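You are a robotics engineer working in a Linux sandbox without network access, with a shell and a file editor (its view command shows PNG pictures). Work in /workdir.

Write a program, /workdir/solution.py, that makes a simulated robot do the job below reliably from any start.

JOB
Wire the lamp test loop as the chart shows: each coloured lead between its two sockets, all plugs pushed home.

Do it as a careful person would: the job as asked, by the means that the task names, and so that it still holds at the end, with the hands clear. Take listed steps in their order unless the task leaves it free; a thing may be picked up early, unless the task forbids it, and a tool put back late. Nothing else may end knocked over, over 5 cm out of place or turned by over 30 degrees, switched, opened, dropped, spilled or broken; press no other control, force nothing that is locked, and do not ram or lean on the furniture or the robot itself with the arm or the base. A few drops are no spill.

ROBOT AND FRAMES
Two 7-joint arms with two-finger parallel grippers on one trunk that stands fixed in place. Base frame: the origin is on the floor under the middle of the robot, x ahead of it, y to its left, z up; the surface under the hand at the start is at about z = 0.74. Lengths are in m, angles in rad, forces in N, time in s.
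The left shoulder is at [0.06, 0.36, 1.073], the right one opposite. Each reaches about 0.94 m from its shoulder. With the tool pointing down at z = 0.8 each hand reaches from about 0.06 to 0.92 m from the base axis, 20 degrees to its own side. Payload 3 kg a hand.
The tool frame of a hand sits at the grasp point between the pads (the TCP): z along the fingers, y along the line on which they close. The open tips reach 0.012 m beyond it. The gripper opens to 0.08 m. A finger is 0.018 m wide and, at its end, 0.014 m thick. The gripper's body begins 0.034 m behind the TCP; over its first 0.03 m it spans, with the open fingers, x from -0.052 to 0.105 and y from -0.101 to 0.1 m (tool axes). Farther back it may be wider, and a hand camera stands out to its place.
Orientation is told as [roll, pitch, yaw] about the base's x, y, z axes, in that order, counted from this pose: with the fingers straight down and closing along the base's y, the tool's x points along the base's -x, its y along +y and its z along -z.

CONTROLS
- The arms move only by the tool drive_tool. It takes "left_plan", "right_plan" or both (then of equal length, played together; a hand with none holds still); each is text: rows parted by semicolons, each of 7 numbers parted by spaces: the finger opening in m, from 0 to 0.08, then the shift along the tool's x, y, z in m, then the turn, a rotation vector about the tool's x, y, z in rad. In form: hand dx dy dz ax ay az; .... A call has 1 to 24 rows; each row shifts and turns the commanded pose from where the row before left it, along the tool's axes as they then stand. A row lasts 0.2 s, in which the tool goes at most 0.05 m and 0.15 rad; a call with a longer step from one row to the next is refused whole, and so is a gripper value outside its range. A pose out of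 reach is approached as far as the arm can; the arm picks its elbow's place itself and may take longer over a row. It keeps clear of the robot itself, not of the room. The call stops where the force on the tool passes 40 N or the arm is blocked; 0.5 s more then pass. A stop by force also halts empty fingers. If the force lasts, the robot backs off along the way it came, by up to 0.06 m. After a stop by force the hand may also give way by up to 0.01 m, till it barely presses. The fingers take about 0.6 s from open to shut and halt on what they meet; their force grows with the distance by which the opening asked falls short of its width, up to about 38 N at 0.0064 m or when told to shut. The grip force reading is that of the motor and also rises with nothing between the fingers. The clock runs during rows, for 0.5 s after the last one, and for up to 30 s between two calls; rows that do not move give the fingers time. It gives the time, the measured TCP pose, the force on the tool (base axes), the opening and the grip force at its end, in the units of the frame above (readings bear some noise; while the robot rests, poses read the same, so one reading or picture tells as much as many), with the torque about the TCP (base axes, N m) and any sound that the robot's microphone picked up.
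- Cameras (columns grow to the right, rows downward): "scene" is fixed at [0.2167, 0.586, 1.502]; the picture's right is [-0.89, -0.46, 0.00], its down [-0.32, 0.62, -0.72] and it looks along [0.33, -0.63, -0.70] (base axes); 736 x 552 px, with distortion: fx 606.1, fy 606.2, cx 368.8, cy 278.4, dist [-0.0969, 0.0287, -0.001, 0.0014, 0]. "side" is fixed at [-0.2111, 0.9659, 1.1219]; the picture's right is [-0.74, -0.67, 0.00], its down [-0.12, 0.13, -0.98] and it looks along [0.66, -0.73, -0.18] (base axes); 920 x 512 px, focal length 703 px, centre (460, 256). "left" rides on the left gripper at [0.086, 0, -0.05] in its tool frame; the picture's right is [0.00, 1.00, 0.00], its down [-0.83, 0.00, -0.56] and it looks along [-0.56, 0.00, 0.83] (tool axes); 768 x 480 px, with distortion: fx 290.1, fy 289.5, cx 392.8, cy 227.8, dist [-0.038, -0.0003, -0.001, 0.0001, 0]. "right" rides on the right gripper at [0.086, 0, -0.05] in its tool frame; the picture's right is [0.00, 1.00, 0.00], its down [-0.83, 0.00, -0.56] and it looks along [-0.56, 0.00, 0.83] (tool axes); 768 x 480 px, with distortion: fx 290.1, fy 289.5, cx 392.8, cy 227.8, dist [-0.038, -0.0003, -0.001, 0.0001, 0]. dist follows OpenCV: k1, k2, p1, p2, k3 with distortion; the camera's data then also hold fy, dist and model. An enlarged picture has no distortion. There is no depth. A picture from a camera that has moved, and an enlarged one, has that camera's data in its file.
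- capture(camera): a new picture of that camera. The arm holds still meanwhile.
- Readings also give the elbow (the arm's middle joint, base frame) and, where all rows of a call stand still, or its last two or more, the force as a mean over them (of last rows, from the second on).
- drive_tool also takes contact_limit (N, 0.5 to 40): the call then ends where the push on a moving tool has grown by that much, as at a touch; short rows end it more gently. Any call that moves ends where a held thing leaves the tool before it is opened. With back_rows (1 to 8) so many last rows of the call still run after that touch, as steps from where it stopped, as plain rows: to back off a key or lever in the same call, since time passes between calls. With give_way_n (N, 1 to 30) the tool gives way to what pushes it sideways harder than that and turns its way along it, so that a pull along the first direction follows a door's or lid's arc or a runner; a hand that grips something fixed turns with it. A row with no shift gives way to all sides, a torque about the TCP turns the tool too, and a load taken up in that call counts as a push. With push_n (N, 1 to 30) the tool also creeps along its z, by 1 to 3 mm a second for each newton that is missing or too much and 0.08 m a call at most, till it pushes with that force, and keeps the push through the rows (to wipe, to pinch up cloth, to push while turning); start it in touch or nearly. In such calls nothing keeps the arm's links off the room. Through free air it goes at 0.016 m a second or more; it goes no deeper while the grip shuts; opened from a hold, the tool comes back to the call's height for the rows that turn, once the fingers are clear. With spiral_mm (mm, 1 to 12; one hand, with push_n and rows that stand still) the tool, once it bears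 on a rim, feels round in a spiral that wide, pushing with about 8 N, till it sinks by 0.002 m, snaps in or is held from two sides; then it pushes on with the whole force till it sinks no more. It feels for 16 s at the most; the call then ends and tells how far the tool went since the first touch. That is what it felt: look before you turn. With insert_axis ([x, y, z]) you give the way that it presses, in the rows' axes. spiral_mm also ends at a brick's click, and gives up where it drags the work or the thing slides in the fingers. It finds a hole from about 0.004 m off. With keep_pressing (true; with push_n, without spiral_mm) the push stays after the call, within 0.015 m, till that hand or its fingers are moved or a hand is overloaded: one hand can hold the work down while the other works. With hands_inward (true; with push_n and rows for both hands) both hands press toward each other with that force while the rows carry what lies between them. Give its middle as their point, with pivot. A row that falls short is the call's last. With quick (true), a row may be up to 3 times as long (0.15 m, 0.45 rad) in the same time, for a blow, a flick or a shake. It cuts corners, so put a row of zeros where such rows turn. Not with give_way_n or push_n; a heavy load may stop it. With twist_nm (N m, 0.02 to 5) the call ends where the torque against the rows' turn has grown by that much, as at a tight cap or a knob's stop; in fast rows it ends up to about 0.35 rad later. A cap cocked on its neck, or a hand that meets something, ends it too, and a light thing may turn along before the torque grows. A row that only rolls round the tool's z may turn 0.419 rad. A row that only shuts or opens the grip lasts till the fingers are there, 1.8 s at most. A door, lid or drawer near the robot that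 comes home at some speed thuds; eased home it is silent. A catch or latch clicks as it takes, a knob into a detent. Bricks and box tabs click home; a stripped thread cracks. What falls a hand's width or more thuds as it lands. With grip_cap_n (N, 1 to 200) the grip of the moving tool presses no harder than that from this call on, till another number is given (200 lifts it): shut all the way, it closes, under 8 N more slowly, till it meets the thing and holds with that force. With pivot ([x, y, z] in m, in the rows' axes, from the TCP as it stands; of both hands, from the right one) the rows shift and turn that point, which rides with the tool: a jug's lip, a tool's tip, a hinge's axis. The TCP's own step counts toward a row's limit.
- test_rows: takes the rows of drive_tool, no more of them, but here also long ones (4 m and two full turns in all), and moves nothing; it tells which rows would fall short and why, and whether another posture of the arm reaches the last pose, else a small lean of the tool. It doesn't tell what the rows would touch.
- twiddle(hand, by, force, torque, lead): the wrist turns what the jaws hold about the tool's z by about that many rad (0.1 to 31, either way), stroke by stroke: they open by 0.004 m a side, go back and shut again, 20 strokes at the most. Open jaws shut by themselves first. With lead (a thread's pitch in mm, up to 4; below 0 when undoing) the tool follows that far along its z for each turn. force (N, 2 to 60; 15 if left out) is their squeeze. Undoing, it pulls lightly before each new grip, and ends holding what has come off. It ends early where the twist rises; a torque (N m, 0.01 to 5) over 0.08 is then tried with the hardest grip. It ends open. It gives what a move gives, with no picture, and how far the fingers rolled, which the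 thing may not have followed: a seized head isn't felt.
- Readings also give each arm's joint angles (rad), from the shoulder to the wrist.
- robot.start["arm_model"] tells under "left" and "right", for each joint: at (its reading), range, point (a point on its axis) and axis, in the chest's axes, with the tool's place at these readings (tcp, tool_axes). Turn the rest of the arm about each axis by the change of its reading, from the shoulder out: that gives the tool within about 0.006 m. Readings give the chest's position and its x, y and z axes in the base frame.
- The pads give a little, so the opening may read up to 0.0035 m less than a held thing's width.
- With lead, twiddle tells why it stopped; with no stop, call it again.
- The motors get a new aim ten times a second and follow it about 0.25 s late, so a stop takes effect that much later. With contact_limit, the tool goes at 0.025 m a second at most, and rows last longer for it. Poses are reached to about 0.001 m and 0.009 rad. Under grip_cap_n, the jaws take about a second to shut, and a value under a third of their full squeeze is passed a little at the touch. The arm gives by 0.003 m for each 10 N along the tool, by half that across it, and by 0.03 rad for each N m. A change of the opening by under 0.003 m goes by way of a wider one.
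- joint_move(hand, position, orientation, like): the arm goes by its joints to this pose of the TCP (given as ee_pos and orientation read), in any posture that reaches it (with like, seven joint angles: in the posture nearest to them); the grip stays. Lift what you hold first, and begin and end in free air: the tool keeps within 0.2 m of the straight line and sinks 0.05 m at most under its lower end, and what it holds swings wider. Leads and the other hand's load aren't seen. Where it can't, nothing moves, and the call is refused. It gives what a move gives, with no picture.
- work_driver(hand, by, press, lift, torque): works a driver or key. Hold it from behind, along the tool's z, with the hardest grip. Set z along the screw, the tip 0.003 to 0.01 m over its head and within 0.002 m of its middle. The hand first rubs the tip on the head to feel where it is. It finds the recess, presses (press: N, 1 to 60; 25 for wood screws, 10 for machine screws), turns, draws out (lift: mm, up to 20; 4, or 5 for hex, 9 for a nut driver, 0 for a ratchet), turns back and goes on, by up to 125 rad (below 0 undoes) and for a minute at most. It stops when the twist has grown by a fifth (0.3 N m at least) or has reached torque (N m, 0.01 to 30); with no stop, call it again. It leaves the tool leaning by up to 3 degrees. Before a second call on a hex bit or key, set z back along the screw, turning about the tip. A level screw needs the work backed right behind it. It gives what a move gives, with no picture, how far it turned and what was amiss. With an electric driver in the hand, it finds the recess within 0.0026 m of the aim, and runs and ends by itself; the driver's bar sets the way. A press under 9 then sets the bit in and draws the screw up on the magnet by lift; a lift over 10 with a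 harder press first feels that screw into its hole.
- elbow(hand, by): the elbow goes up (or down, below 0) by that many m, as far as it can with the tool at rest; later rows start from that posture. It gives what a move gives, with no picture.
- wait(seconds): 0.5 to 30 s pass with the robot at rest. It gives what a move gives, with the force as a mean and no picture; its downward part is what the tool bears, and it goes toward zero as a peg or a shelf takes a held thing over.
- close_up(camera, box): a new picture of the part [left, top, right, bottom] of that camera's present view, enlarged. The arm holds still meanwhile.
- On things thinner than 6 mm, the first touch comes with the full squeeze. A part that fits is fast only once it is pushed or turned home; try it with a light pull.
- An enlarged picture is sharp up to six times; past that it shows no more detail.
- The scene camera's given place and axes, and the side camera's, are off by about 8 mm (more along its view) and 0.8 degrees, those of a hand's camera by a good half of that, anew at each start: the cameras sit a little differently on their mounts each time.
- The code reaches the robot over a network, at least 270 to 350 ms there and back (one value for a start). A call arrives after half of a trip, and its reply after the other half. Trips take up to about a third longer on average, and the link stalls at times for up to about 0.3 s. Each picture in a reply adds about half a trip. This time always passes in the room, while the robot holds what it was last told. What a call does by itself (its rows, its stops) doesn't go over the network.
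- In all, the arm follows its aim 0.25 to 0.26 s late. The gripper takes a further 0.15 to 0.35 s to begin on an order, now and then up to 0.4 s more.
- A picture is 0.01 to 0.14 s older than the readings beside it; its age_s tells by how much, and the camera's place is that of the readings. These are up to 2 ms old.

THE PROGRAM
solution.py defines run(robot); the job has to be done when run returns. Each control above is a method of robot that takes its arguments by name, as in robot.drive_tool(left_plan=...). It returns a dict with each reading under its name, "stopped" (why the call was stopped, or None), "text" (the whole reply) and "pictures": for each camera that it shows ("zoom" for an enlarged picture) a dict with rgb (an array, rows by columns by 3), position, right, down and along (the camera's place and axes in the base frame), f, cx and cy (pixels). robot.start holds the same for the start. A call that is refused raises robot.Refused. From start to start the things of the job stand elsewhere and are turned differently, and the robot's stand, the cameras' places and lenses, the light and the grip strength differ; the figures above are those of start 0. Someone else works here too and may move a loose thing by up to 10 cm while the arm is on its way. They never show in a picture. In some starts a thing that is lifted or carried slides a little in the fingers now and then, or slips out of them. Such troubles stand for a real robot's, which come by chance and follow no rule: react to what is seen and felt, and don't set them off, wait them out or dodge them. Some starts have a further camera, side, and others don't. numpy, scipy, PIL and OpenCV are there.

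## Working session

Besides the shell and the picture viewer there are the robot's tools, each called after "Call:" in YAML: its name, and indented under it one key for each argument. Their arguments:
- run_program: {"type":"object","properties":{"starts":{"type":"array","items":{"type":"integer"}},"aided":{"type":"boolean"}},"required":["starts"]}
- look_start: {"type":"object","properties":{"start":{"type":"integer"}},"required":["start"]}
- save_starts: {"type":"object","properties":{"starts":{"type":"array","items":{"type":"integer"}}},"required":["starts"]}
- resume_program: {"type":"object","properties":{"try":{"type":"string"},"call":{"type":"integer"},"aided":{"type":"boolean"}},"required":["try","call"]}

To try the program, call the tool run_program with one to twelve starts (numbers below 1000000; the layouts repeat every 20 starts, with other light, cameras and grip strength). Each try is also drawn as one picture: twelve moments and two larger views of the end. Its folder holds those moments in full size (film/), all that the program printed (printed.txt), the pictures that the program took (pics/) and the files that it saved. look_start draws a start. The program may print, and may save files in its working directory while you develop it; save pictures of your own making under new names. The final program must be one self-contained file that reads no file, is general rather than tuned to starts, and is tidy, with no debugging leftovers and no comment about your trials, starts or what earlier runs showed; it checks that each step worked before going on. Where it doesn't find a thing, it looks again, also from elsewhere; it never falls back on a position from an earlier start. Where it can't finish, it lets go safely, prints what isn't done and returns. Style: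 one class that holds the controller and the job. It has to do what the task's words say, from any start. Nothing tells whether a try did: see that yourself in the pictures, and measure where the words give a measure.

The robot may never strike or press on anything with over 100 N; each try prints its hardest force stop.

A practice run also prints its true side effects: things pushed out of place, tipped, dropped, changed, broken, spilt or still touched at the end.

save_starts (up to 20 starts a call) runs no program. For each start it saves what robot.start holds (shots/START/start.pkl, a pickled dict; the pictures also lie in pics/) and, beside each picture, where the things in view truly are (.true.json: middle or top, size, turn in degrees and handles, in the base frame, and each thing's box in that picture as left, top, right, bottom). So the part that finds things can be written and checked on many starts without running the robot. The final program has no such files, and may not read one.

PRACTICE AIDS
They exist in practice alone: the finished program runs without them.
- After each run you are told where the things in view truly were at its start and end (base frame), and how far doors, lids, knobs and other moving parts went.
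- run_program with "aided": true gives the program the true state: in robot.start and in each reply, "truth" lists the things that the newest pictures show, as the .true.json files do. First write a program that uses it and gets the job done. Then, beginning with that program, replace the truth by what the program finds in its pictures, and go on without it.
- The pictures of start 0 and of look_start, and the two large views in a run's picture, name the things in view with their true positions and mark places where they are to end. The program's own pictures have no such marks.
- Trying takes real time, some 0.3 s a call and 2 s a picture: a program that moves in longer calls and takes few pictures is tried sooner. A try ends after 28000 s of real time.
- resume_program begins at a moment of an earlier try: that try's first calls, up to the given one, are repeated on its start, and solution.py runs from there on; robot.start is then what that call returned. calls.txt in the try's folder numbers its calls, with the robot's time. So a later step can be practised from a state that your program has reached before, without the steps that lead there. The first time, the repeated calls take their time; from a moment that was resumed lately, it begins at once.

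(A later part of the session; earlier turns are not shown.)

```bash
cd /workdir && cat src/a_geometry.py
```

```text
"""Wire the lamp test loop: read the chart, then plug each lead into its two sockets."""
from functools import cache
from itertools import product
from types import SimpleNamespace

import cv2
import numpy as np
from scipy.ndimage import map_coordinates
from scipy.optimize import least_squares
from scipy.spatial.transform import Rotation

SIDE = {"left": 1, "right": -1}
OTHER = {"left": "right", "right": "left"}
COLOURS = ("red", "yellow", "green", "blue")
LEAD_TINTS = np.array([[0.70, -0.30, -0.40], [0.50, 0.31, -0.81],
                       [-0.28, 0.34, -0.06], [-0.38, -0.05, 0.43]])
EX, EY, EZ = np.eye(3)
DEG = np.pi / 180
FINGERS_DOWN = np.diag([-1.0, 1.0, -1.0])
TABLE = 0.74
WIDE = 0.08

SOCKET_COUNT = 2 * len(COLOURS)
DISC_RADIUS = 0.009
BOX_HEIGHT = 0.095
BOX_FITTINGS_HEIGHT = 0.13
CABLE_RADIUS = 0.002
LEAD_LENGTH = 0.5
STIFF_LENGTH = 0.07
# How high a seated plug's cable runs over the table, by distance from the boxes.
ARCH = ((0.05, 0.13, 0.21), (0.041, 0.019, 0.004))
CELL = 0.001
CABLE_STEP = 0.005

# A plug's outline: distances behind the pin's tip, and the radius there.
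PIN, COLLAR_END, BARREL_END, PLUG_LENGTH = 0.0175, 0.023, 0.043, 0.0565
COLLAR_RADIUS, BARREL_RADIUS = 0.007, 0.0065
PLUG_STATIONS = (PIN, COLLAR_END, 0.025, BARREL_END, 0.0486, PLUG_LENGTH)
PLUG_RADII = (COLLAR_RADIUS, COLLAR_RADIUS, 0.0063, BARREL_RADIUS, 0.0037, 0.0027)
GRIP_STATION = 0.036

CARRY_HEIGHT = 0.13
HANG_HEIGHT = LEAD_LENGTH + 0.05
LEAN = 15 * DEG
STEP_LIMIT = 32
# The corners of a hand's body, wrist and camera in its tool frame.
HAND_OUTLINE = np.array(
    [(x, y, -0.034) for x in (-0.019, 0.019) for y in np.linspace(-0.102, 0.102, 13)]
    + [(x, y, -0.07) for x in (-0.026, 0.026) for y in (-0.102, 0.102)]
    + [(-0.052, y, -0.0435) for y in np.linspace(-0.04, 0.04, 5)]
    + [(x, y, -0.038) for x in (0.07, 0.105) for y in (-0.025, 0.0, 0.025)])


# ---------------------------------------------------------------- poses and arms

def pose(position, yaw=0.0, lean=0.0):
    """A tool pose as (x, y, z, yaw, lean); a positive lean points the fingers forward."""
    return np.array([*position, yaw, lean], float)


def tool_axes(p):
    cy, sy, cl, sl = np.cos(p[3]), np.sin(p[3]), np.cos(p[4]), np.sin(p[4])
    return np.array([[-cy * cl, -sy, cy * sl], [-sy * cl, cy, sy * sl], [-sl, 0.0, -cl]])


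def shifted(p, shift):
    return p + np.array([*shift, 0.0, 0.0])


def at_height(p, height):
    return pose((p[0], p[1], TABLE + height), p[3], p[4])


def touch_height(lean):
    """The TCP's height over the table when the fingertips touch it."""
    return 0.0125 * np.cos(lean) + 0.008 * abs(np.sin(lean))


def heading(angle):
    return np.stack([np.cos(angle), np.sin(angle)], -1)


def angle_of(vector):
    return np.arctan2(vector[..., 1], vector[..., 0])


def wrapped(angle):
    return (angle + np.pi) % (2 * np.pi) - np.pi


def rotation_between(a, b):
    """The rotation vector, in the axes a, that turns them into the axes b."""
    return Rotation.from_matrix(a.T @ b).as_rotvec()


def step_count(a, b, step, turn=0.13):
    lengths = np.linalg.norm(b[:3] - a[:3]) / step, np.linalg.norm(b[3:] - a[3:]) / turn
    return max(1, int(np.ceil(max(lengths))))


def slide_path(start, goal):
    """Poses that take a hand just clear of the table to a goal, turning it only once it is there."""
    lifted, over = shifted(start, 0.012 * EZ), shifted(goal, 0.008 * EZ)
    unturned = pose(over[:3], *start[3:])
    return [*np.linspace(lifted, unturned, 6), *np.linspace(unturned, over, 6)[1:], goal]


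def forward(arm, joints):
    """Joint places, Jacobian, TCP and tool axes of an arm at these joint angles."""
    turn, shift = np.eye(3), arm.origin
    points, axes = np.empty((7, 3)), np.empty((7, 3))
    turns = Rotation.from_rotvec(arm.axes * (joints - arm.at)[:, None]).as_matrix()
    for i in range(7):
        points[i], axes[i] = turn @ arm.points[i] + shift, turn @ arm.axes[i]
        turn = turn @ turns[i]
        shift = points[i] - turn @ arm.points[i]
    tcp = turn @ arm.tcp + shift
    return points, np.vstack([np.cross(axes, tcp - points).T, axes.T]), tcp, turn @ arm.tool


def pose_error(p, tcp, axes):
    return np.r_[p[:3] - tcp, axes @ rotation_between(axes, tool_axes(p))]


def posture(arm, p):
    """Joint angles for a pose with the elbow up and clear of the joints' limits, or None."""
    bearing = angle_of(p[:2] - arm.points[0, :2])
    joints = np.array([-arm.side * bearing, 0.3, 0.0, 1.8, 0.0, 1.0, arm.side * (p[3] - bearing)])
    for _ in range(25):
        points, jacobian, tcp, axes = forward(arm, joints)
        error = pose_error(p, tcp, axes)
        excess = joints - np.clip(joints, arm.limits[:, 0] + 0.1, arm.limits[:, 1] - 0.1)
        weights = np.where(excess, 0.03, [0, 0, 0.006, 0, 0.002, 0, 0])
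        rows = [jacobian, np.diag(weights)]
        wishes = [error, -weights * np.where(excess, excess, joints)]
        outward = points[3, 1] - points[0, 1]
        if arm.side * outward > 0:
            rows.append(0.1 * np.cross(jacobian[3:].T, points[3] - points)[:, 1] * (np.arange(7) < 3))
            wishes.append([-0.1 * outward])
        change = np.linalg.lstsq(np.vstack(rows), np.concatenate(wishes), rcond=None)[0]
        if np.abs(change).max() < 0.05 and np.abs(error).max() < 0.002:
            break
        joints = joints + change * min(0.9, 0.5 / np.abs(change).max())
    return joints if np.abs(error).max() < 0.004 and is_easy(arm, joints, points) else None


def is_easy(arm, joints, points):
    """Whether the arm is off its limits, not stretched, and has its elbow in."""
    return (np.all(np.abs(joints - arm.limits.mean(1)) < np.ptp(arm.limits, axis=1) / 2 - 0.03)
            and joints[3] > 0.85 and arm.side * (points[3, 1] - points[0, 1]) < 0.025)


def can_follow(arm, joints, path):
    """Whether the arm stays at ease along these poses while its joints move as little as they can."""
    for a, b in zip(path, path[1:]):
        for p in np.linspace(a, b, step_count(a, b, 0.04) + 1)[1:]:
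            for _ in range(3):
                points, jacobian, tcp, axes = forward(arm, joints)
                error = pose_error(p, tcp, axes)
                joints = joints + np.linalg.lstsq(jacobian, error, rcond=None)[0]
            if np.abs(error).max() > 0.002 or not is_easy(arm, joints, points):
                return False
    return True


# ---------------------------------------------------------------- cameras

def make_view(picture, mount):
    """A picture with its camera, corrected by the mount's shift and turn."""
    u, _, vt = np.linalg.svd(np.array([picture["right"], picture["down"], picture["along"]]).T)
    axes = u @ vt
    return SimpleNamespace(
        picture=picture,
        position=np.array(picture["position"]) + axes @ mount[:3],
        axes=axes @ Rotation.from_rotvec(mount[3:]).as_matrix(),
        focal=np.array([picture["f"], picture.get("fy", picture["f"])]),
        centre=np.array([picture["cx"], picture["cy"]]),
        dist=np.array(picture.get("dist", np.zeros(5)), float))


def project(view, points):
    local = (np.asarray(points) - view.position) @ view.axes
    depth = np.maximum(local[..., 2], 1e-4)
    x, y = local[..., 0] / depth, local[..., 1] / depth
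    k1, k2, p1, p2 = view.dist[:4]
    r2 = np.minimum(x * x + y * y, 6.0)
    gain = 1 + k1 * r2 + k2 * r2 * r2
    bent = [x * gain + 2 * p1 * x * y + p2 * (r2 + 2 * x * x),
            y * gain + p1 * (r2 + 2 * y * y) + 2 * p2 * x * y]
    return np.stack(bent, -1) * view.focal + view.centre


def read_pixels(image, pixels):
    """An image's values at a two-dimensional array of (column, row) places; zero outside."""
    pixels = pixels.astype(np.float32)
    return cv2.remap(np.asarray(image, np.float32), pixels[..., 0], pixels[..., 1],
                     cv2.INTER_LINEAR)


def sample(view, points):
    return read_pixels(view.picture["rgb"], project(view, points))


def tint(rgb):
    """A colour apart from its brightness: the logarithms of its channels less their mean."""
    logs = np.log(np.asarray(rgb, np.float32) + 8)
    return logs - logs.mean(-1, keepdims=True)


def ramp(value, low, high):
    return np.clip((value - low) / (high - low), 0, 1)


def disc(width):
    return cv2.getStructuringElement(cv2.MORPH_ELLIPSE, (width, width))


def peaks(score, least, radius):
    """Rows and columns of the local maxima above a least score, the best first."""
    highest = cv2.dilate(score, np.ones((2 * radius + 1,) * 2, np.uint8))
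    found = np.argwhere((score >= highest) & (score > least))
    return found[np.argsort(-score[tuple(found.T)])]


# ---------------------------------------------------------------- sockets and chart

def disc_score(grey, radius):
    """How much each place looks like a dark disc of this radius on a light ground."""
    half = int(round(radius * 1.3))
    template = np.clip(np.hypot(*np.mgrid[-half:half + 1, -half:half + 1]) - radius + 0.5, 0, 1)
    score = cv2.matchTemplate(grey, template.astype(np.float32), cv2.TM_CCOEFF_NORMED)
    return np.pad(score, half)


def stands_in_pairs(places):
    """Whether these places along a line form evenly spaced pairs."""
    gaps = np.maximum(np.diff(places), 1)
    ratios = np.r_[gaps[1::2] / gaps[:-1:2], gaps[1::2] / gaps[2::2]]
    return ratios.min() > 1.05 and ratios.max() < 1.25 * ratios.min()


def disc_rows(view, slopes, radii, least):
    """Each row of eight discs ahead of a camera, as rays and colours from left to right.

    The colours are given relative to the light ground between the discs.
    """
    down, left = np.mgrid[slopes[0]:slopes[1]:0.0025, 1.6:-1.6:-0.0025]
    rays = np.stack([np.ones_like(down), left, -down], -1)
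    image = sample(view, view.position + rays)
    score = np.max([disc_score(image.min(-1), r) for r in np.geomspace(*radii, 9)], 0)
    found = peaks(score * image.any(-1), least, 8)[:60]
    found = found[np.argsort(found[:, 1])]
    smooth = cv2.blur(image, (3, 3))
    for i, first in enumerate(found):
        for last in found[i + SOCKET_COUNT - 1:]:
            slope = (last[0] - first[0]) / max(1, last[1] - first[1])
            on_line = np.abs(found[:, 0] - first[0] - slope * (found[:, 1] - first[1])) < 3
            row = found[on_line & (found[:, 1] >= first[1]) & (found[:, 1] <= last[1])]
            if len(row) == SOCKET_COUNT and stands_in_pairs(row[:, 1]):
                ground = np.median(smooth[tuple((row[::2] + row[1::2]).T // 2)], 0)
                yield rays[tuple(row.T)], tint(smooth[tuple(row.T)]) - tint(ground)


def socket_rays(view):
    """Directions from the camera to the row of red and black sockets, left to right, or None."""
    for rays, tints in disc_rows(view, (0.25, 1.25), (6, 18), 0.86):
        if np.all(np.abs(tints[::2, 0] - tints[1::2, 0]) > 0.25):
            return rays
    return None


def chart_colours(view):
    """The colour that the chart gives to each socket from left to right, or None."""
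    hues = LEAD_TINTS / np.linalg.norm(LEAD_TINTS, axis=1, keepdims=True)
    for _, tints in disc_rows(view, (-0.3, 0.6), (4, 12), 0.72):
        likeness = tints @ hues.T / np.linalg.norm(tints, axis=1, keepdims=True)
        names = [COLOURS[k] for k in likeness.argmax(1)]
        if likeness.max(1).min() > 0.8 and all(names.count(colour) == 2 for colour in COLOURS):
            return names
    return None


def crossing(origins, rays):
    """The point nearest to all of these lines."""
    across = [np.eye(3) - np.outer(r, r) / (r @ r) for r in rays]
    return np.linalg.solve(sum(across), sum(a @ o for a, o in zip(across, origins)))


def socket_pixel(view, guess, reach):
    """The pixel of the centre of the socket near this place, or None if it isn't wholly seen."""
    cell = 0.0005
    span = np.arange(-DISC_RADIUS * 1.3 - reach, DISC_RADIUS * 1.3 + reach, cell)
    grid = guess + span[None, :, None] * EY + span[:, None, None] * EZ
    score = disc_score(sample(view, grid)[..., 1], DISC_RADIUS / cell)
    if score.max() < 0.7:
        return None
    centre = grid[np.unravel_index(score.argmax(), score.shape)]
    spokes = np.c_[np.zeros(48), heading(np.arange(48) * np.pi / 24)]
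    radii = DISC_RADIUS * np.linspace(0.65, 1.3, 40)
    design = np.c_[spokes[:, 1:], np.ones(48)]
    for _ in range(2):
        profile = sample(view, centre + spokes[:, None] * radii[:, None])[..., 1]
        dark, light = np.median(profile[:, 0]), np.median(profile[:, -1])
        if light - dark < 10:
            return None
        inside = np.clip(2 * (light - profile) / (light - dark) - 0.5, 0, 1)
        rim = radii[0] + np.ptp(radii) * inside.mean(1)
        fit = np.linalg.lstsq(design, rim, rcond=None)[0]
        centre = centre + [0, fit[0], fit[1]]
    return project(view, centre) if np.abs(rim - design @ fit).max() < 0.0008 else None


def fit_sockets(shots, guesses):
    """Fit both cameras' mounts and the sockets' places to (hand, picture) pairs, or None."""
    def unpack(x):
        return dict(zip(SIDE, x[:12].reshape(2, 6))), x[12:].reshape(-1, 3)

    def residuals(x, seen):
        mounts, places = unpack(x)
        pixels = [project(make_view(picture, mounts[hand]), places) for hand, picture in shots]
        return np.concatenate([pixels[i][k] - pixel for i, k, pixel in seen] + [x[:12] * 20])

    x = np.r_[np.zeros(12), np.mean(list(guesses.values()), 0).ravel()]
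    for reach in (0.02, 0.006):
        mounts = unpack(x)[0]
        seen = [(i, k, socket_pixel(make_view(picture, mounts[hand]), place, reach))
                for i, (hand, picture) in enumerate(shots) for k, place in enumerate(guesses[hand])]
        seen = [sight for sight in seen if sight[2] is not None]
        fit = least_squares(residuals, x, args=(seen,), loss="soft_l1", f_scale=0.3, x_scale=0.01)
        x, guesses = fit.x, dict.fromkeys(SIDE, unpack(fit.x)[1])
    counts = np.bincount([k for _, k, _ in seen], minlength=SOCKET_COUNT)
    if counts.min() < 3 or np.percentile(np.abs(fit.fun), 80) > 0.5:
        return None
    return unpack(x)
```

```bash
cd /workdir && cat src/c_leads.py src/d_control.py
```

```text
# ---------------------------------------------------------------- leads on the table

def lead_masks(image, ground):
    """For each lead, how surely each pixel has its colour rather than the ground's or a grey."""
    def apart(tints):
        return tints - np.clip(tints @ ground / (ground @ ground + 1e-3), 0, 1)[..., None] * ground

    offset, masks = apart(tint(image)), {}
    length = np.linalg.norm(offset, axis=-1) + 1e-6
    for colour, lead in zip(COLOURS, apart(LEAD_TINTS)):
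        share = offset @ lead / (lead @ lead)
        likeness = share * np.linalg.norm(lead) / length
        masks[colour] = np.float32(ramp(share, 0.2, 0.5) * ramp(likeness, 0.75, 0.9))
    return masks


def bridged(mask, masks):
    """A lead's mask with the gaps filled where another lead crosses it."""
    crossers = np.max([other for other in masks.values() if other is not mask], 0)
    closed = cv2.morphologyEx(mask, cv2.MORPH_CLOSE, disc(19))
    return np.maximum(mask, np.minimum(closed, cv2.dilate(crossers, disc(5))))


def table_map(view, low, high, arched=False):
    """A view laid on the table between two corners; rows run along x, columns along y.

    Arched, it is laid on the cables that run down from boxes at its far side instead.
    """
    x, y = np.meshgrid(*(np.arange(a, b, CELL) for a, b in zip(low, high)), indexing="ij")
    height = np.interp(high[0] - x, *ARCH) if arched else np.full_like(x, BARREL_RADIUS)
    grid = np.stack([x, y, TABLE + height], -1)
    image = sample(view, grid)
    seen = cv2.erode(np.uint8(image.any(-1)), np.ones((5, 5))) > 0
    ground = np.median(tint(image[seen]), 0) if seen.any() else np.zeros(3)
    bare = np.linalg.norm(tint(image) - ground, axis=-1) < 0.14
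    masks = {colour: mask * seen for colour, mask in lead_masks(image, ground).items()}
    return SimpleNamespace(view=view, origin=np.array(low), ground=ground, seen=seen,
                           bare=bare & seen, masks={c: bridged(masks[c], masks) for c in COLOURS})


def map_values(image, origin, places):
    """A map's values at an array of (x, y) places."""
    cells = np.moveaxis((np.asarray(places) - origin) / CELL, -1, 0)
    return map_coordinates(image, cells, order=1)


def draw_line(image, origin, places, width, value=1.0):
    corners = np.int32(np.round((np.asarray(places) - origin)[:, ::-1] / CELL))
    cv2.polylines(image, [corners], False, value, round(width / CELL))


def draw_plug(image, origin, plug, value=1.0):
    for stations, width in (((0, PLUG_LENGTH), 0.004), ((COLLAR_END, BARREL_END), 0.012)):
        places = plug.place + np.outer(GRIP_STATION - np.array(stations), heading(plug.yaw))
        draw_line(image, origin, places, width, value)


def plug_template(camera, yaw):
    """Weights that match a lying plug; the camera's place is counted from the barrel's middle."""
    half, fine = 36, 4
    around = heading(np.arange(16) * np.pi / 8)
    ring = around[:, :1] * [-np.sin(yaw), np.cos(yaw), 0] + around[:, 1:] * EZ
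    rings = np.array([(GRIP_STATION - station) * np.r_[heading(yaw), 0] + radius * ring
                      for station, radius in zip(PLUG_STATIONS, PLUG_RADII)])
    flat = camera + (rings - camera) * camera[2] / (camera[2] - rings[..., 2:])
    corners = np.int32((flat[..., 1::-1] / CELL + half + 0.5) * fine)
    canvas = np.zeros(((2 * half + 1) * fine,) * 2, np.uint8)
    for pair in zip(corners, corners[1:]):
        cv2.fillConvexPoly(canvas, cv2.convexHull(np.vstack(pair)), 255)
    inside = np.float32(cv2.resize(canvas, None, fx=1 / fine, fy=1 / fine,
                                   interpolation=cv2.INTER_AREA))
    border = cv2.dilate(inside, disc(9)) - inside
    return inside / inside.sum() - 0.7 * border / border.sum()


def mask_without(flat, colour, plugs):
    mask = flat.masks[colour].copy()
    for plug in plugs:
        draw_plug(mask, flat.origin, plug, 0.0)
    return mask


def fit_plug(flat, colour, place, known=()):
    """The plug of this colour, other than the known ones, that best fits a map near a place."""
    span = np.arange(-46, 47) * CELL
    patch = map_values(mask_without(flat, colour, known), flat.origin,
                       place + np.stack(np.meshgrid(span, span, indexing="ij"), -1))
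    camera = flat.view.position - [*place, TABLE + BARREL_RADIUS]

    def match(yaw):
        scores = cv2.matchTemplate(patch, plug_template(camera, yaw), cv2.TM_CCORR)
        cell = np.array(np.unravel_index(scores.argmax(), scores.shape))
        return SimpleNamespace(colour=colour, place=place + (cell - len(scores) // 2) * CELL,
                               yaw=wrapped(yaw), score=scores.max(),
                               slant=np.hypot(*camera[:2]) / camera[2])

    rough = max(map(match, np.arange(0, 360, 12) * DEG), key=lambda plug: plug.score)
    return max(map(match, rough.yaw + np.arange(-8, 9, 2) * DEG), key=lambda plug: plug.score)


def find_plugs(flats, colour, count):
    """Up to so many plugs of a colour that these maps show, the clearest first."""
    plugs = []
    for _ in range(count):
        sightings = []
        for flat in flats:
            blobs = cv2.GaussianBlur(mask_without(flat, colour, plugs), None, 5)
            sightings += [fit_plug(flat, colour, flat.origin + cell * CELL, plugs)
                          for cell in peaks(blobs[:-5], 0.55, 7)[:6]]
        sightings = [plug for plug in sightings if plug.score > 0.64]
        if sightings:
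            plugs.append(max(sightings, key=lambda plug: plug.score - 0.1 * plug.slant))
    return plugs


def shows_seated(flat, socket, colour):
    """Whether a view shows a plug of this colour standing out of a socket, right up to it."""
    stations = np.linspace(COLLAR_END, BARREL_END, 8) - PIN
    back = socket - np.outer(stations, EX) + 0.7 * BARREL_RADIUS * EZ
    return lead_masks(sample(flat.view, back[None]), flat.ground)[colour].mean() > 0.6


def trace_cable(mask, origin, start, yaw):
    """Points, a step apart, along the cable that leaves a place in this direction."""
    ridge = cv2.GaussianBlur(mask, None, 1.5)
    turns = np.array([-21, -14, -7, 0, 7, 14, 21]) * DEG
    paths, yaws, scores, gaps = np.array([[start]]), np.array([yaw]), np.zeros(1), np.zeros(1)
    best, best_score = paths[0], 0.0
    for _ in range(int(LEAD_LENGTH / CABLE_STEP)):
        parents = np.repeat(np.arange(len(paths)), len(turns))
        turn = np.tile(turns, len(paths))
        yaws = yaws[parents] + turn
        ends = paths[parents, -1] + CABLE_STEP * heading(yaws)
        values = map_values(ridge, origin, ends)
        scores = scores[parents] + values - 0.25 - 2 * turn ** 2
        gaps = np.where(values < 0.25, gaps[parents] + 1, 0)
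        order = [i for i in np.argsort(-scores) if gaps[i] < 7]
        if not order:
            break
        states = np.round(np.c_[ends / 0.002, yaws / (7 * DEG)])[order]
        keep = np.array(order)[np.sort(np.unique(states, axis=0, return_index=True)[1])[:40]]
        paths = np.concatenate([paths[parents[keep]], ends[keep, None]], 1)
        yaws, scores, gaps = yaws[keep], scores[keep], gaps[keep]
        if scores[0] > best_score:
            best, best_score = paths[0], scores[0]
    return best


def front_edge(flats):
    """The x at which the table ends toward the robot, or at which the maps do."""
    seen = sum(flat.seen.sum(1) for flat in flats)
    share = sum(flat.bare.sum(1) for flat in flats) / np.maximum(seen, 1)
    return flats[0].origin[0] + CELL * np.cumsum(share - 0.5).argmin()


def trailed(place, start, goals, length):
    """Where a plug ends up when its cable, held that far off, is drawn from start to each goal."""
    places = np.tile(place, (len(goals), 1))
    for share in np.linspace(0, 1, 25):
        hands = start + share * (goals - start)
        spans = np.linalg.norm(places - hands, axis=1, keepdims=True)
        places = hands + (places - hands) * length / np.maximum(spans, length)
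    return places


def after_shift(plug, start, goals, along):
    """A plug's place and yaw, and the cable's turn, once a grip that far behind it is at each goal."""
    ahead = plug.place - start
    if along > STIFF_LENGTH:
        places = trailed(plug.place, start, goals, along)
        yaws = angle_of(places - goals)
        return places, yaws, wrapped(yaws - angle_of(ahead))
    turns = np.arctan((goals - start) @ heading(plug.yaw + np.pi / 2) / (0.4 * LEAD_LENGTH))
    return goals + np.linalg.norm(ahead) * heading(angle_of(ahead) + turns), plug.yaw + turns, turns


class Wiring:
    """The controller of both arms, and the wiring job."""

    def __init__(self, robot):
        self.robot = robot
        self.state = robot.start
        self.arms = {hand: self.arm_model(hand) for hand in SIDE}
        self.opening = {hand: WIDE for hand in SIDE}
        self.mounts = {hand: np.zeros(6) for hand in SIDE}
        self.aim = {hand: np.zeros(5) for hand in SIDE}
        self.aim = {hand: self.measured(hand) for hand in SIDE}
        self.start_axes = {hand: self.measured_axes(hand) for hand in SIDE}
        self.sockets = self.face = self.middle = self.chart = self.table = None
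        self.snapped, self.plugged = set(), set()
        self.tries = []

    # ------------------------------------------------------------ readings

    def arm_model(self, hand):
        model = self.state["arm_model"][hand]
        chest = np.array(self.state["chest axes"])
        return SimpleNamespace(
            side=SIDE[hand], origin=np.array(self.state["chest position"]),
            at=np.array(model["at"]), limits=np.array(model["range"]),
            points=np.array(model["point"]) @ chest, axes=np.array(model["axis"]) @ chest,
            tcp=np.array(model["tcp"]) @ chest, tool=(np.array(model["tool_axes"]) @ chest).T)

    def joints(self, hand):
        return np.array(self.state[f"{hand}_joint angles"])

    def measured_axes(self, hand):
        turn = Rotation.from_euler("xyz", self.state[f"{hand}_orientation"])
        return turn.as_matrix() @ FINGERS_DOWN

    def measured(self, hand):
        _, pitch, yaw = self.state[f"{hand}_orientation"]
        aimed = self.aim[hand][3]
        return pose(self.state[f"{hand}_ee_pos"], aimed + wrapped(yaw - aimed), -pitch)

    def look(self, hand):
        return make_view(self.robot.capture(camera=hand)["pictures"][hand], self.mounts[hand])

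    def look_at(self, hand, point, zoom):
        """An enlarged view of a point from where the hand is."""
        start = self.robot.start
        local = (point - self.measured(hand)[:3]) @ self.measured_axes(hand)
        as_at_start = start[f"{hand}_ee_pos"] + self.start_axes[hand] @ local
        pixel = project(make_view(start["pictures"][hand], self.mounts[hand]), as_at_start)
        size = np.array(start["pictures"][hand]["rgb"].shape[1::-1])
        half = size / (2 * zoom)
        pixel = np.clip(pixel, half, size - half)
        box = [int(round(v)) for v in (*(pixel - half), *(pixel + half))]
        reply = self.robot.close_up(camera=hand, box=box)
        return make_view(reply["pictures"]["zoom"], self.mounts[hand])

    # ------------------------------------------------------------ motion

    def play(self, plans, **options):
        """Play rows (shift and turn) for one or both hands; False if the robot stopped early."""
        for first in range(0, len(next(iter(plans.values()))), 24):
            texts = {
                f"{hand}_plan": "; ".join(
                    " ".join(f"{v:.6f}" for v in (self.opening[hand], *row))
                    for row in rows[first:first + 24])
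                for hand, rows in plans.items()}
            self.state = self.robot.drive_tool(**texts, **options)
            if self.state["stopped"]:
                return False
        return True

    def move(self, paths, step=0.04, settle=0, **options):
        """Drive each given hand through its list of poses, all in step."""
        paths = {hand: [self.measured(hand), *path] for hand, path in paths.items()}
        counts = np.max([[step_count(a, b, step) for a, b in zip(path, path[1:])]
                         for path in paths.values()], 0)
        plans = {}
        for hand, path in paths.items():
            place, axes, rows = path[0][:3], self.measured_axes(hand), []
            for a, b, count in zip(path, path[1:], counts):
                for p in np.linspace(a, b, count + 1)[1:]:
                    rows.append([*((p[:3] - place) @ axes), *rotation_between(axes, tool_axes(p))])
                    place, axes = p[:3], tool_axes(p)
            plans[hand] = rows + [[0.0] * 6] * settle
            self.aim[hand] = path[-1]
        return self.play(plans, **options)

    def nudge(self, hand, shift, step=0.004, settle=0, ease=False, **options):
        """Shift the commanded pose by a vector in the base frame; eased, it ends slowly."""
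        count = max(1, int(np.ceil(np.linalg.norm(shift) / step)))
        shares = -np.diff(np.linspace(1, 0, count + 1) ** (2 if ease else 1))
        row = [*(np.asarray(shift) @ self.measured_axes(hand)), 0.0, 0.0, 0.0]
        return self.play({hand: np.outer([*shares, *[0.0] * settle], row)}, **options)

    def set_fingers(self, hand, opening):
        self.opening[hand] = opening
        for _ in range(2):
            if self.play({hand: np.zeros((2, 6))}):
                break

    def swing(self, hand, p):
        """Go through free air to a pose, by the joints and into an easy posture."""
        joints = posture(self.arms[hand], p)
        if joints is None:
            return False
        if np.abs(joints - self.joints(hand)).max() > 0.01:
            try:
                self.state = self.robot.joint_move(
                    hand=hand, position=p[:3].tolist(), like=joints.tolist(),
                    orientation=[0.0, -float(p[4]), float(wrapped(p[3]))])
            except self.robot.Refused:
                return False
        self.aim[hand] = p
        return np.linalg.norm(self.measured(hand)[:3] - p[:3]) < 0.01

    def side_by_side(self, x, y, height, yaw, lean):
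        """Bring both hands, a safe way apart, to either side of a place, and look from there."""
        goals = {hand: pose((x, y + 0.19 * side, TABLE + height), yaw, lean)
                 for hand, side in SIDE.items()}
        for hand in sorted(SIDE, key=lambda h: SIDE[h] * (self.measured(OTHER[h]) - goals[h])[1]):
            self.swing(hand, goals[hand])
        return {hand: self.look(hand) for hand in SIDE}

    def park(self, hand):
        return self.swing(hand, pose((0.39, 0.36 * SIDE[hand], TABLE + 0.32)))

    # ------------------------------------------------------------ sockets and chart

    def sight_sockets(self, hand, shots):
        """Where one hand's uncalibrated camera puts the sockets, or None; adds to the shots."""
        self.park(OTHER[hand])
        origins, rays = [], []
        for x, y, height in ((0.43, 0.06, 0.24), (0.43, -0.06, 0.24), (0.40, 0.0, 0.29),
                             (0.52, 0.0, 0.24), (0.43, 0.16, 0.22), (0.46, 0.10, 0.28)):
            self.swing(hand, pose((x, y * SIDE[hand] - 0.02, TABLE + height), 0.0, LEAN))
            view = self.look(hand)
            row = socket_rays(view)
            if row is not None:
                shots.append((hand, view.picture))
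                origins.append(view.position)
                rays.append(row)
            if len(rays) == 2:
                self.park(hand)
                return np.array([crossing(origins, pair) for pair in zip(*rays)])
        return None

    def find_sockets(self):
        """Find the row of sockets and calibrate both hand cameras on it."""
        shots = []
        guesses = {hand: self.sight_sockets(hand, shots) for hand in SIDE}
        found = [places for places in guesses.values() if places is not None]
        if not found:
            return False
        guesses = {hand: found[0] if places is None else places for hand, places in guesses.items()}
        x, y, _ = np.mean(found, (0, 1))
        for lift in (0.0, 0.02, 0.04):
            for back, aside, height, yaw, lean in (
                    (0.12, 0.02, 0.16, 45, 15), (0.07, 0.0, 0.13, 0, 22),
                    (0.12, 0.05, 0.16, -45, 15), (0.10, 0.03, 0.15, 0, -12)):
                views = self.side_by_side(x - back, y + aside, height + lift, yaw * DEG, lean * DEG)
                shots += [(hand, view.picture) for hand, view in views.items()]
            fit = fit_sockets(shots, guesses)
            if fit:
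                self.mounts, self.sockets = fit
                self.face, self.middle = self.sockets[:, 0].min(), self.sockets[:, 1].mean()
                return True
        return False

    def read_chart(self):
        """Read each socket's lead from the chart behind the boxes, until two views agree."""
        readings = []
        for aside, height, lean in ((-0.10, 0.27, 44), (0.19, 0.27, 44), (0.0, 0.31, 44),
                                    (0.24, 0.25, 50), (-0.05, 0.25, 50), (0.12, 0.31, 40)):
            y = np.clip(self.middle + aside, -0.14, 0.18)
            for view in self.side_by_side(self.face - 0.08, y, height, 0.0, lean * DEG).values():
                reading = chart_colours(view)
                if reading and reading in readings:
                    self.chart = reading
                    return True
                readings.append(reading)
        return False
```

```bash
cd /workdir && sed -n 1,270p src/e_job.py
```

```text
    # ------------------------------------------------------------ leads on the table

    def sockets_of(self, colour):
        return [k for k, name in enumerate(self.chart) if name == colour]

    def open_sockets(self, colour):
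        return [k for k in self.sockets_of(colour) if k not in self.plugged]

    def loose_plugs(self, colour):
        return [plug for plug in self.table.plugs if plug.colour == colour]

    def twins(self, plug):
        return [other for other in self.loose_plugs(plug.colour) if other is not plug]

    def survey(self, aside, height):
        """Look down with both hands: check the seated plugs, find the loose ones and their cables."""
        views = self.side_by_side(self.face - 0.085, self.middle + aside, height, 0.0, -21 * DEG)
        low = np.array([self.face - 0.30, self.sockets[-1, 1] - 0.2])
        high = np.array([self.face, self.sockets[0, 1] + 0.18])
        flats = [table_map(view, low, high) for view in views.values()]
        self.plugged = {k for k in self.snapped
                        if any(shows_seated(flat, self.sockets[k], self.chart[k]) for flat in flats)}
        arches = [table_map(view, low, high, arched=True) for view in views.values()]
        on_left = np.arange(low[1], high[1], CELL) > self.middle + aside
        self.table = table = SimpleNamespace(origin=low, masks={}, plugs=[], edge=front_edge(flats))
        for colour in COLOURS:
            count = len(self.open_sockets(colour))
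            masks = [flat.masks[colour] for flat in (flats if count else arches)]
            table.masks[colour] = np.where(on_left, *masks)
            for plug in find_plugs(flats, colour, count):
                tail = plug.place - (PLUG_LENGTH - GRIP_STATION) * heading(plug.yaw)
                plug.cable = trace_cable(table.masks[colour], low, tail, plug.yaw + np.pi)
                table.plugs.append(plug)
        for plug in table.plugs:
            plug.others = self.other_things(plug)
            plug.free = CELL * cv2.distanceTransform(np.uint8(plug.others < 0.4), cv2.DIST_L2, 3)

    def other_things(self, plug):
        """A map of the other leads and of the far end of this plug's own lead."""
        table = self.table
        others = np.max([mask for c, mask in table.masks.items() if c != plug.colour], 0)
        for other in table.plugs:
            if other is not plug:
                draw_plug(others, table.origin, other)
                draw_line(others, table.origin, other.cable[:30], 0.003)
        for k in self.plugged:
            length = 0.15 if self.chart[k] == plug.colour else 0.07
            draw_line(others, table.origin, self.sockets[k, :2] - [[0, 0], [length, 0]], 0.003)
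        return others

    # ------------------------------------------------------------ planning

    def clearance(self, p, opening):
        """How far a hand at this pose stays from the boxes, the seated plugs and the sides."""
        fingers = [(x, y * (opening / 2 + thick), z) for x in (-0.01, 0.01) for y in (-1, -0.5, 0.5, 1)
                   for thick, z in ((0.014, 0.012), (0.026, -0.025))]
        points = p[:3] + np.vstack([HAND_OUTLINE, fingers]) @ tool_axes(p).T
        right, left = self.sockets[[-1, 0], 1]
        blocks = [[(self.face, right - 0.03, 0), (2, left + 0.03, TABLE + BOX_HEIGHT + 0.03)],
                  [(0, -2, 0), (2, right - 0.22, 2)],
                  [(0, left + 0.175, 0), (2, 2, 2)]]
        blocks += [[(x - length, y - radius, 0), (2, y + radius, z + radius)]
                   for x, y, z in self.sockets[sorted(self.plugged)]
                   for length, radius in ((0.03, COLLAR_RADIUS), (0.038, CABLE_RADIUS))]
        low, high = np.array(blocks).transpose(1, 0, 2)[:, :, None]
        return np.maximum(low - points, points - high).max(-1).min()

    def reaches(self, hand, p):
        """Whether a hand can work at a pose, and over it, while the other is parked."""
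        return (SIDE[hand] * p[1] > -0.16 - max(0.0, p[0] - 0.53)
                and all(posture(self.arms[hand], q) is not None
                        for q in (p, at_height(p, CARRY_HEIGHT))))

    def seat_pose(self, socket, lean=LEAN):
        """The pose in which a hand holds a plug that is home in this socket."""
        return pose(self.sockets[socket] + [PIN - GRIP_STATION, 0, touch_height(lean) - BARREL_RADIUS],
                    0.0, lean)

    @cache
    def hands_for(self, socket):
        seat = self.seat_pose(socket)
        return [hand for hand in SIDE
                if all(self.reaches(hand, shifted(seat, back * EX)) for back in (0.005, -0.05))]

    def wear(self, place):
        """The cost that earlier grips at this place add to another one."""
        return sum(cost for tried, cost in self.tries if np.linalg.norm(place - tried) < 0.015)

    def clutter(self, plug, p, opening):
        """The area, in square millimetres, of what lies in the fingers' way."""
        along, across = np.meshgrid(np.arange(-0.009, 0.014, CELL),
                                    np.arange(-opening / 2 - 0.015, opening / 2 + 0.015, CELL))
        places = (p[:2] + along[..., None] * heading(p[3])
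                  + across[..., None] * heading(p[3] + np.pi / 2))
        own = map_values(self.table.masks[plug.colour], self.table.origin, places)
        own[np.abs(across) < opening / 2 + 0.001] = 0
        return np.maximum(own, map_values(plug.others, self.table.origin, places)).sum()

    def grips(self, plug, along, most_skew, flips=(0.0, np.pi)):
        """The best way for each hand to take a plug, or its cable that far behind it.

        Where something lies beside a plug, the fingers may come down ahead of it or behind it
        and slide in from there.
        """
        place, yaw, radius, entries = plug.place, plug.yaw, BARREL_RADIUS, (0.0, 0.03, -0.03, 0.05)
        if along:
            i = round((along - PLUG_LENGTH + GRIP_STATION) / CABLE_STEP)
            if i + 2 >= len(plug.cable):
                return []
            place, radius, entries = plug.cable[i], CABLE_RADIUS, (0.0,)
            yaw = angle_of(plug.cable[i - 2] - plug.cable[i + 2])
        if place[0] < self.table.edge + 0.003:
            return []
        found, wear = [], self.wear(place)
        for flip, skew, lean, play, entry in product(
                flips, np.arange(-most_skew, most_skew + 1, 8) * DEG, (LEAN, 20 * DEG),
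                (0.006, 0.003), entries):
            if entry and (abs(skew) > 10 * DEG or lean > LEAN):
                continue
            p = pose((*place, TABLE + touch_height(lean)), yaw + flip + skew, lean)
            slide = np.r_[entry * heading(yaw), 0.0]
            opening = 2 * (radius / np.cos(skew) + 0.012 * abs(np.tan(skew)) + play)
            if min(self.clearance(q, opening) for q in (p, shifted(p, slide))) > 0.005:
                clutter = self.clutter(plug, shifted(p, slide), opening)
                cost = ((0.4 if along else 1.0) * skew ** 2 + 0.5 * lean - 15 * play + 0.05 * flip
                        + 3 * ramp(clutter, 4, 20) + clutter / 100 + wear
                        + 1.8 * bool(entry) + 8 * abs(entry))
                found.append(SimpleNamespace(plug=plug, along=along, pose=p, opening=opening,
                                             skew=skew, slide=slide, cost=cost))
        grips = []
        for hand, side in SIDE.items():
            easiest = angle_of(place - self.arms[hand].points[0, :2]) - side * np.pi / 4
            for grip in sorted(found, key=lambda grip: grip.cost)[:32]:
                p = pose(grip.pose[:3], easiest + wrapped(grip.pose[3] - easiest), grip.pose[4])
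                if self.reaches(hand, p):
                    cost = grip.cost + max(0.0, -side * place[1])
                    grips.append(SimpleNamespace(**{**vars(grip), "hand": hand, "pose": p, "cost": cost}))
                    break
        return grips

    def choice_cost(self, plug, socket):
        """What it costs the other loose plugs if this one goes into this socket next.

        Its cable may sweep over them or come to lie on them, and its twin may be twisted round.
        """
        cost, lane = 0.0, self.sockets[socket, 1]
        for other in self.table.plugs:
            x, y = other.place
            covered = 1 - ramp(abs(y - lane), 0.05, 0.11)
            if other.colour != plug.colour:
                swept = (y - lane) * (y - plug.place[1]) < 0 and self.face - x > 0.11
                cost += 0.2 * covered + 0.5 * swept
            elif other is not plug:
                is_left = (plug.place - other.place) @ heading(plug.yaw + np.pi / 2) > 0
                cost += covered + 0.3 * (is_left != (socket == self.sockets_of(plug.colour)[0]))
        return cost

    def turn_cost(self, plug):
        """The cost of taking this plug before a twin that lies nearer to the table's edge."""
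        return sum((3.4 - 3 * ramp(twin.place[0] - self.table.edge, 0.04, 0.10))
                   * ramp(plug.place[0] - twin.place[0], -0.01, 0.03) for twin in self.twins(plug))

    def resting_cost(self, plug, places, yaws, doubt):
        """How badly a plug would lie at each of these places for being plugged in from there."""
        table = self.table
        outline = (HAND_OUTLINE @ tool_axes(pose(EZ, 0.0, LEAN)).T)[:, :2]
        room = (heading(-yaws) @ outline.T).max(1)
        free = np.min([map_values(plug.free, table.origin, places + aside * heading(yaws + np.pi / 2))
                       for aside in (-0.018, 0.018)], 0)
        stretch = np.min([
            np.maximum(np.linalg.norm(places - self.arms[hand].points[0, :2], axis=1) - 0.75,
                       -0.13 - SIDE[hand] * places[:, 1])
            for socket in self.open_sockets(plug.colour) for hand in self.hands_for(socket) or SIDE], 0)
        shortfalls = (places[:, 0] + room + 0.01 + doubt - self.face, 0.018 + doubt - free,
                      table.edge + 0.05 + 2 * doubt - places[:, 0],
                      np.abs(places[:, 1] - self.middle) - 0.32)
        return np.maximum(shortfalls, 0).sum(0) / 0.02 + 0.7 * ramp(stretch, 0.0, 0.03)

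    def cheapest_goal(self, grip, places, yaws, costs, allowed=lambda goal: True):
        """The cheapest of these poses on the table that the gripping hand can take, and its cost."""
        for i in np.argsort(costs)[:100]:
            goal = pose((*places[i], TABLE + touch_height(grip.pose[4]) + 0.004), yaws[i], grip.pose[4])
            if self.clearance(goal, 0.03) > 0.008 and allowed(goal) and self.reaches(grip.hand, goal):
                return goal, costs[i]
        return None, np.inf

    def resting_pose(self, grip):
        """A free place to lay a held plug, turned as its cable likes to lie, and that place's cost."""
        plug = grip.plug
        places = np.array(list(product(self.face - np.arange(0.08, 0.16, 0.015),
                                       self.middle + np.arange(-0.32, 0.32, 0.01))))
        seated = self.sockets[sorted(self.plugged.intersection(self.sockets_of(plug.colour)))]
        far_end = [*seated, *(twin.place for twin in self.twins(plug)), plug.place][0]
        aside = places[:, 1] - far_end[1]
        costs = (self.resting_cost(plug, places, 2.2 * aside, 0.015)
                 + 15 * np.maximum(0, np.abs(np.abs(aside) - 0.22) - 0.1))
        return self.cheapest_goal(grip, places, 2.2 * aside, costs)

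    def carrying_plans(self, plug):
        """The ways to take a plug to one of its sockets, or else toward the hand that reaches it."""
        for grip in self.grips(plug, 0.0, 40, flips=[0.0]):
            cost = (grip.cost + 2.5 * ramp(abs(grip.skew) / DEG, 24, 40)
                    + 0.3 * max(0.0, abs(grip.pose[3]) - np.pi))
            sockets = [k for k in self.open_sockets(plug.colour) if grip.hand in self.hands_for(k)]
            for k in sockets:
                harm = self.choice_cost(plug, k) + max(0.0, -SIDE[grip.hand] * self.sockets[k, 1])
                yield SimpleNamespace(act=self.plug_in, grip=grip, socket=k, cost=cost + 0.4 * harm)
            if not sockets:
                goal, rest = self.resting_pose(grip)
                yield SimpleNamespace(act=self.hand_over, grip=grip, goal=goal, cost=1.3 + cost + rest)

    def sliding_plan(self, grip):
        """The best short slide over the table that lets this grip's plug be taken."""
        plug, start, table = grip.plug, grip.pose[:2], self.table
        ways, bearings = np.array(list(product(np.arange(0.03, 0.101, 0.01),
                                               np.arange(0, 360, 15) * DEG))).T
        goals = start + ways[:, None] * heading(bearings)
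        places, yaws, turns = after_shift(plug, start, goals, grip.along)
        free = map_values(plug.free, table.origin, np.linspace(start, goals, 10)[3:]).min(0)
        costs = (self.resting_cost(plug, places, yaws, 0.005 + 0.1 * grip.along) + 4 * ways
                 + 0.8 * (1 - ramp(free, 0.004, 0.018))
                 + 30 * np.maximum(0, table.edge + 0.04 - goals[:, 0]))
        goal, cost = self.cheapest_goal(
            grip, goals, grip.pose[3] - grip.skew + turns, costs,
            lambda goal: all(self.clearance(p, 0.012) > 0.001 for p in slide_path(grip.pose, goal)))
        return SimpleNamespace(act=self.slide, grip=grip, goal=goal,
                               cost=1.2 + 4 * grip.along + grip.cost + cost)

    def hanging_plan(self, grip):
        """The best way to lift a loose lead clear by this grip and lay it out along the table."""
        plug = grip.plug
        ahead = angle_of(plug.place - grip.pose[:2])
        span = max(grip.along, LEAD_LENGTH + 0.03 - grip.along)
        xs, ys, yaws = np.array(list(product(self.face - np.array([0.14, 0.16]),
                                             self.middle + np.arange(-0.3, 0.3, 0.02),
                                             np.array([-3, -1, 1, 3]) * np.pi / 2))).T
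        goals = np.c_[xs, ys]
        costs = (self.resting_cost(plug, goals + grip.along * heading(yaws), yaws, 0.015) / 3
                 + 30 * np.maximum(0, np.abs(ys + span * np.sin(yaws) - self.middle) - 0.3))

        def top(goal):
            return at_height(shifted(goal, [*span * heading(goal[3] - grip.pose[3] + ahead), 0]),
                             span + 0.07)

        goal, cost = self.cheapest_goal(grip, goals, grip.pose[3] + yaws - ahead, costs,
                                        lambda goal: self.reaches(grip.hand, top(goal)))
        return SimpleNamespace(act=self.hang_and_lay, grip=grip, goal=goal,
                               top=None if goal is None else top(goal),
                               cost=2.4 + 3 * abs(grip.along - 0.2) + grip.cost + cost)

    def drawing_plans(self, socket):
        """The ways to draw a plug from this socket and lay its lead out afresh."""
        seat = self.seat_pose(socket)
        for hand, aside in product(self.hands_for(socket), (-0.25, -0.18, 0.18, 0.25)):
            top = at_height(shifted(seat, [-0.05, aside, 0]), HANG_HEIGHT)
            if abs(top[1] - self.middle) < 0.36 and self.reaches(hand, top):
                grip = SimpleNamespace(plug=None, along=0.0, pose=seat, opening=0.025, hand=hand,
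                                       slide=np.zeros(3))
                landing = np.array([self.face - 0.14, seat[1] + 0.7 * aside])
                around = landing + np.mgrid[-0.04:0.04:CELL, -0.05:0.05:CELL].T
                crowd = sum(map_values(mask, self.table.origin, around).mean()
                            for colour, mask in self.table.masks.items() if colour != self.chart[socket])
                cost = 2.3 + 0.5 * (socket in self.plugged) + 3 * self.wear(seat[:2]) + 2 * crowd
                yield SimpleNamespace(act=self.lay_afresh, grip=grip, socket=socket, top=top, cost=cost)

    def lead_plan(self, colour):
        """The best way to bring one lead a step further."""
        plugs = self.loose_plugs(colour)
        plans = [plan for plug in plugs for plan in self.carrying_plans(plug)]
```

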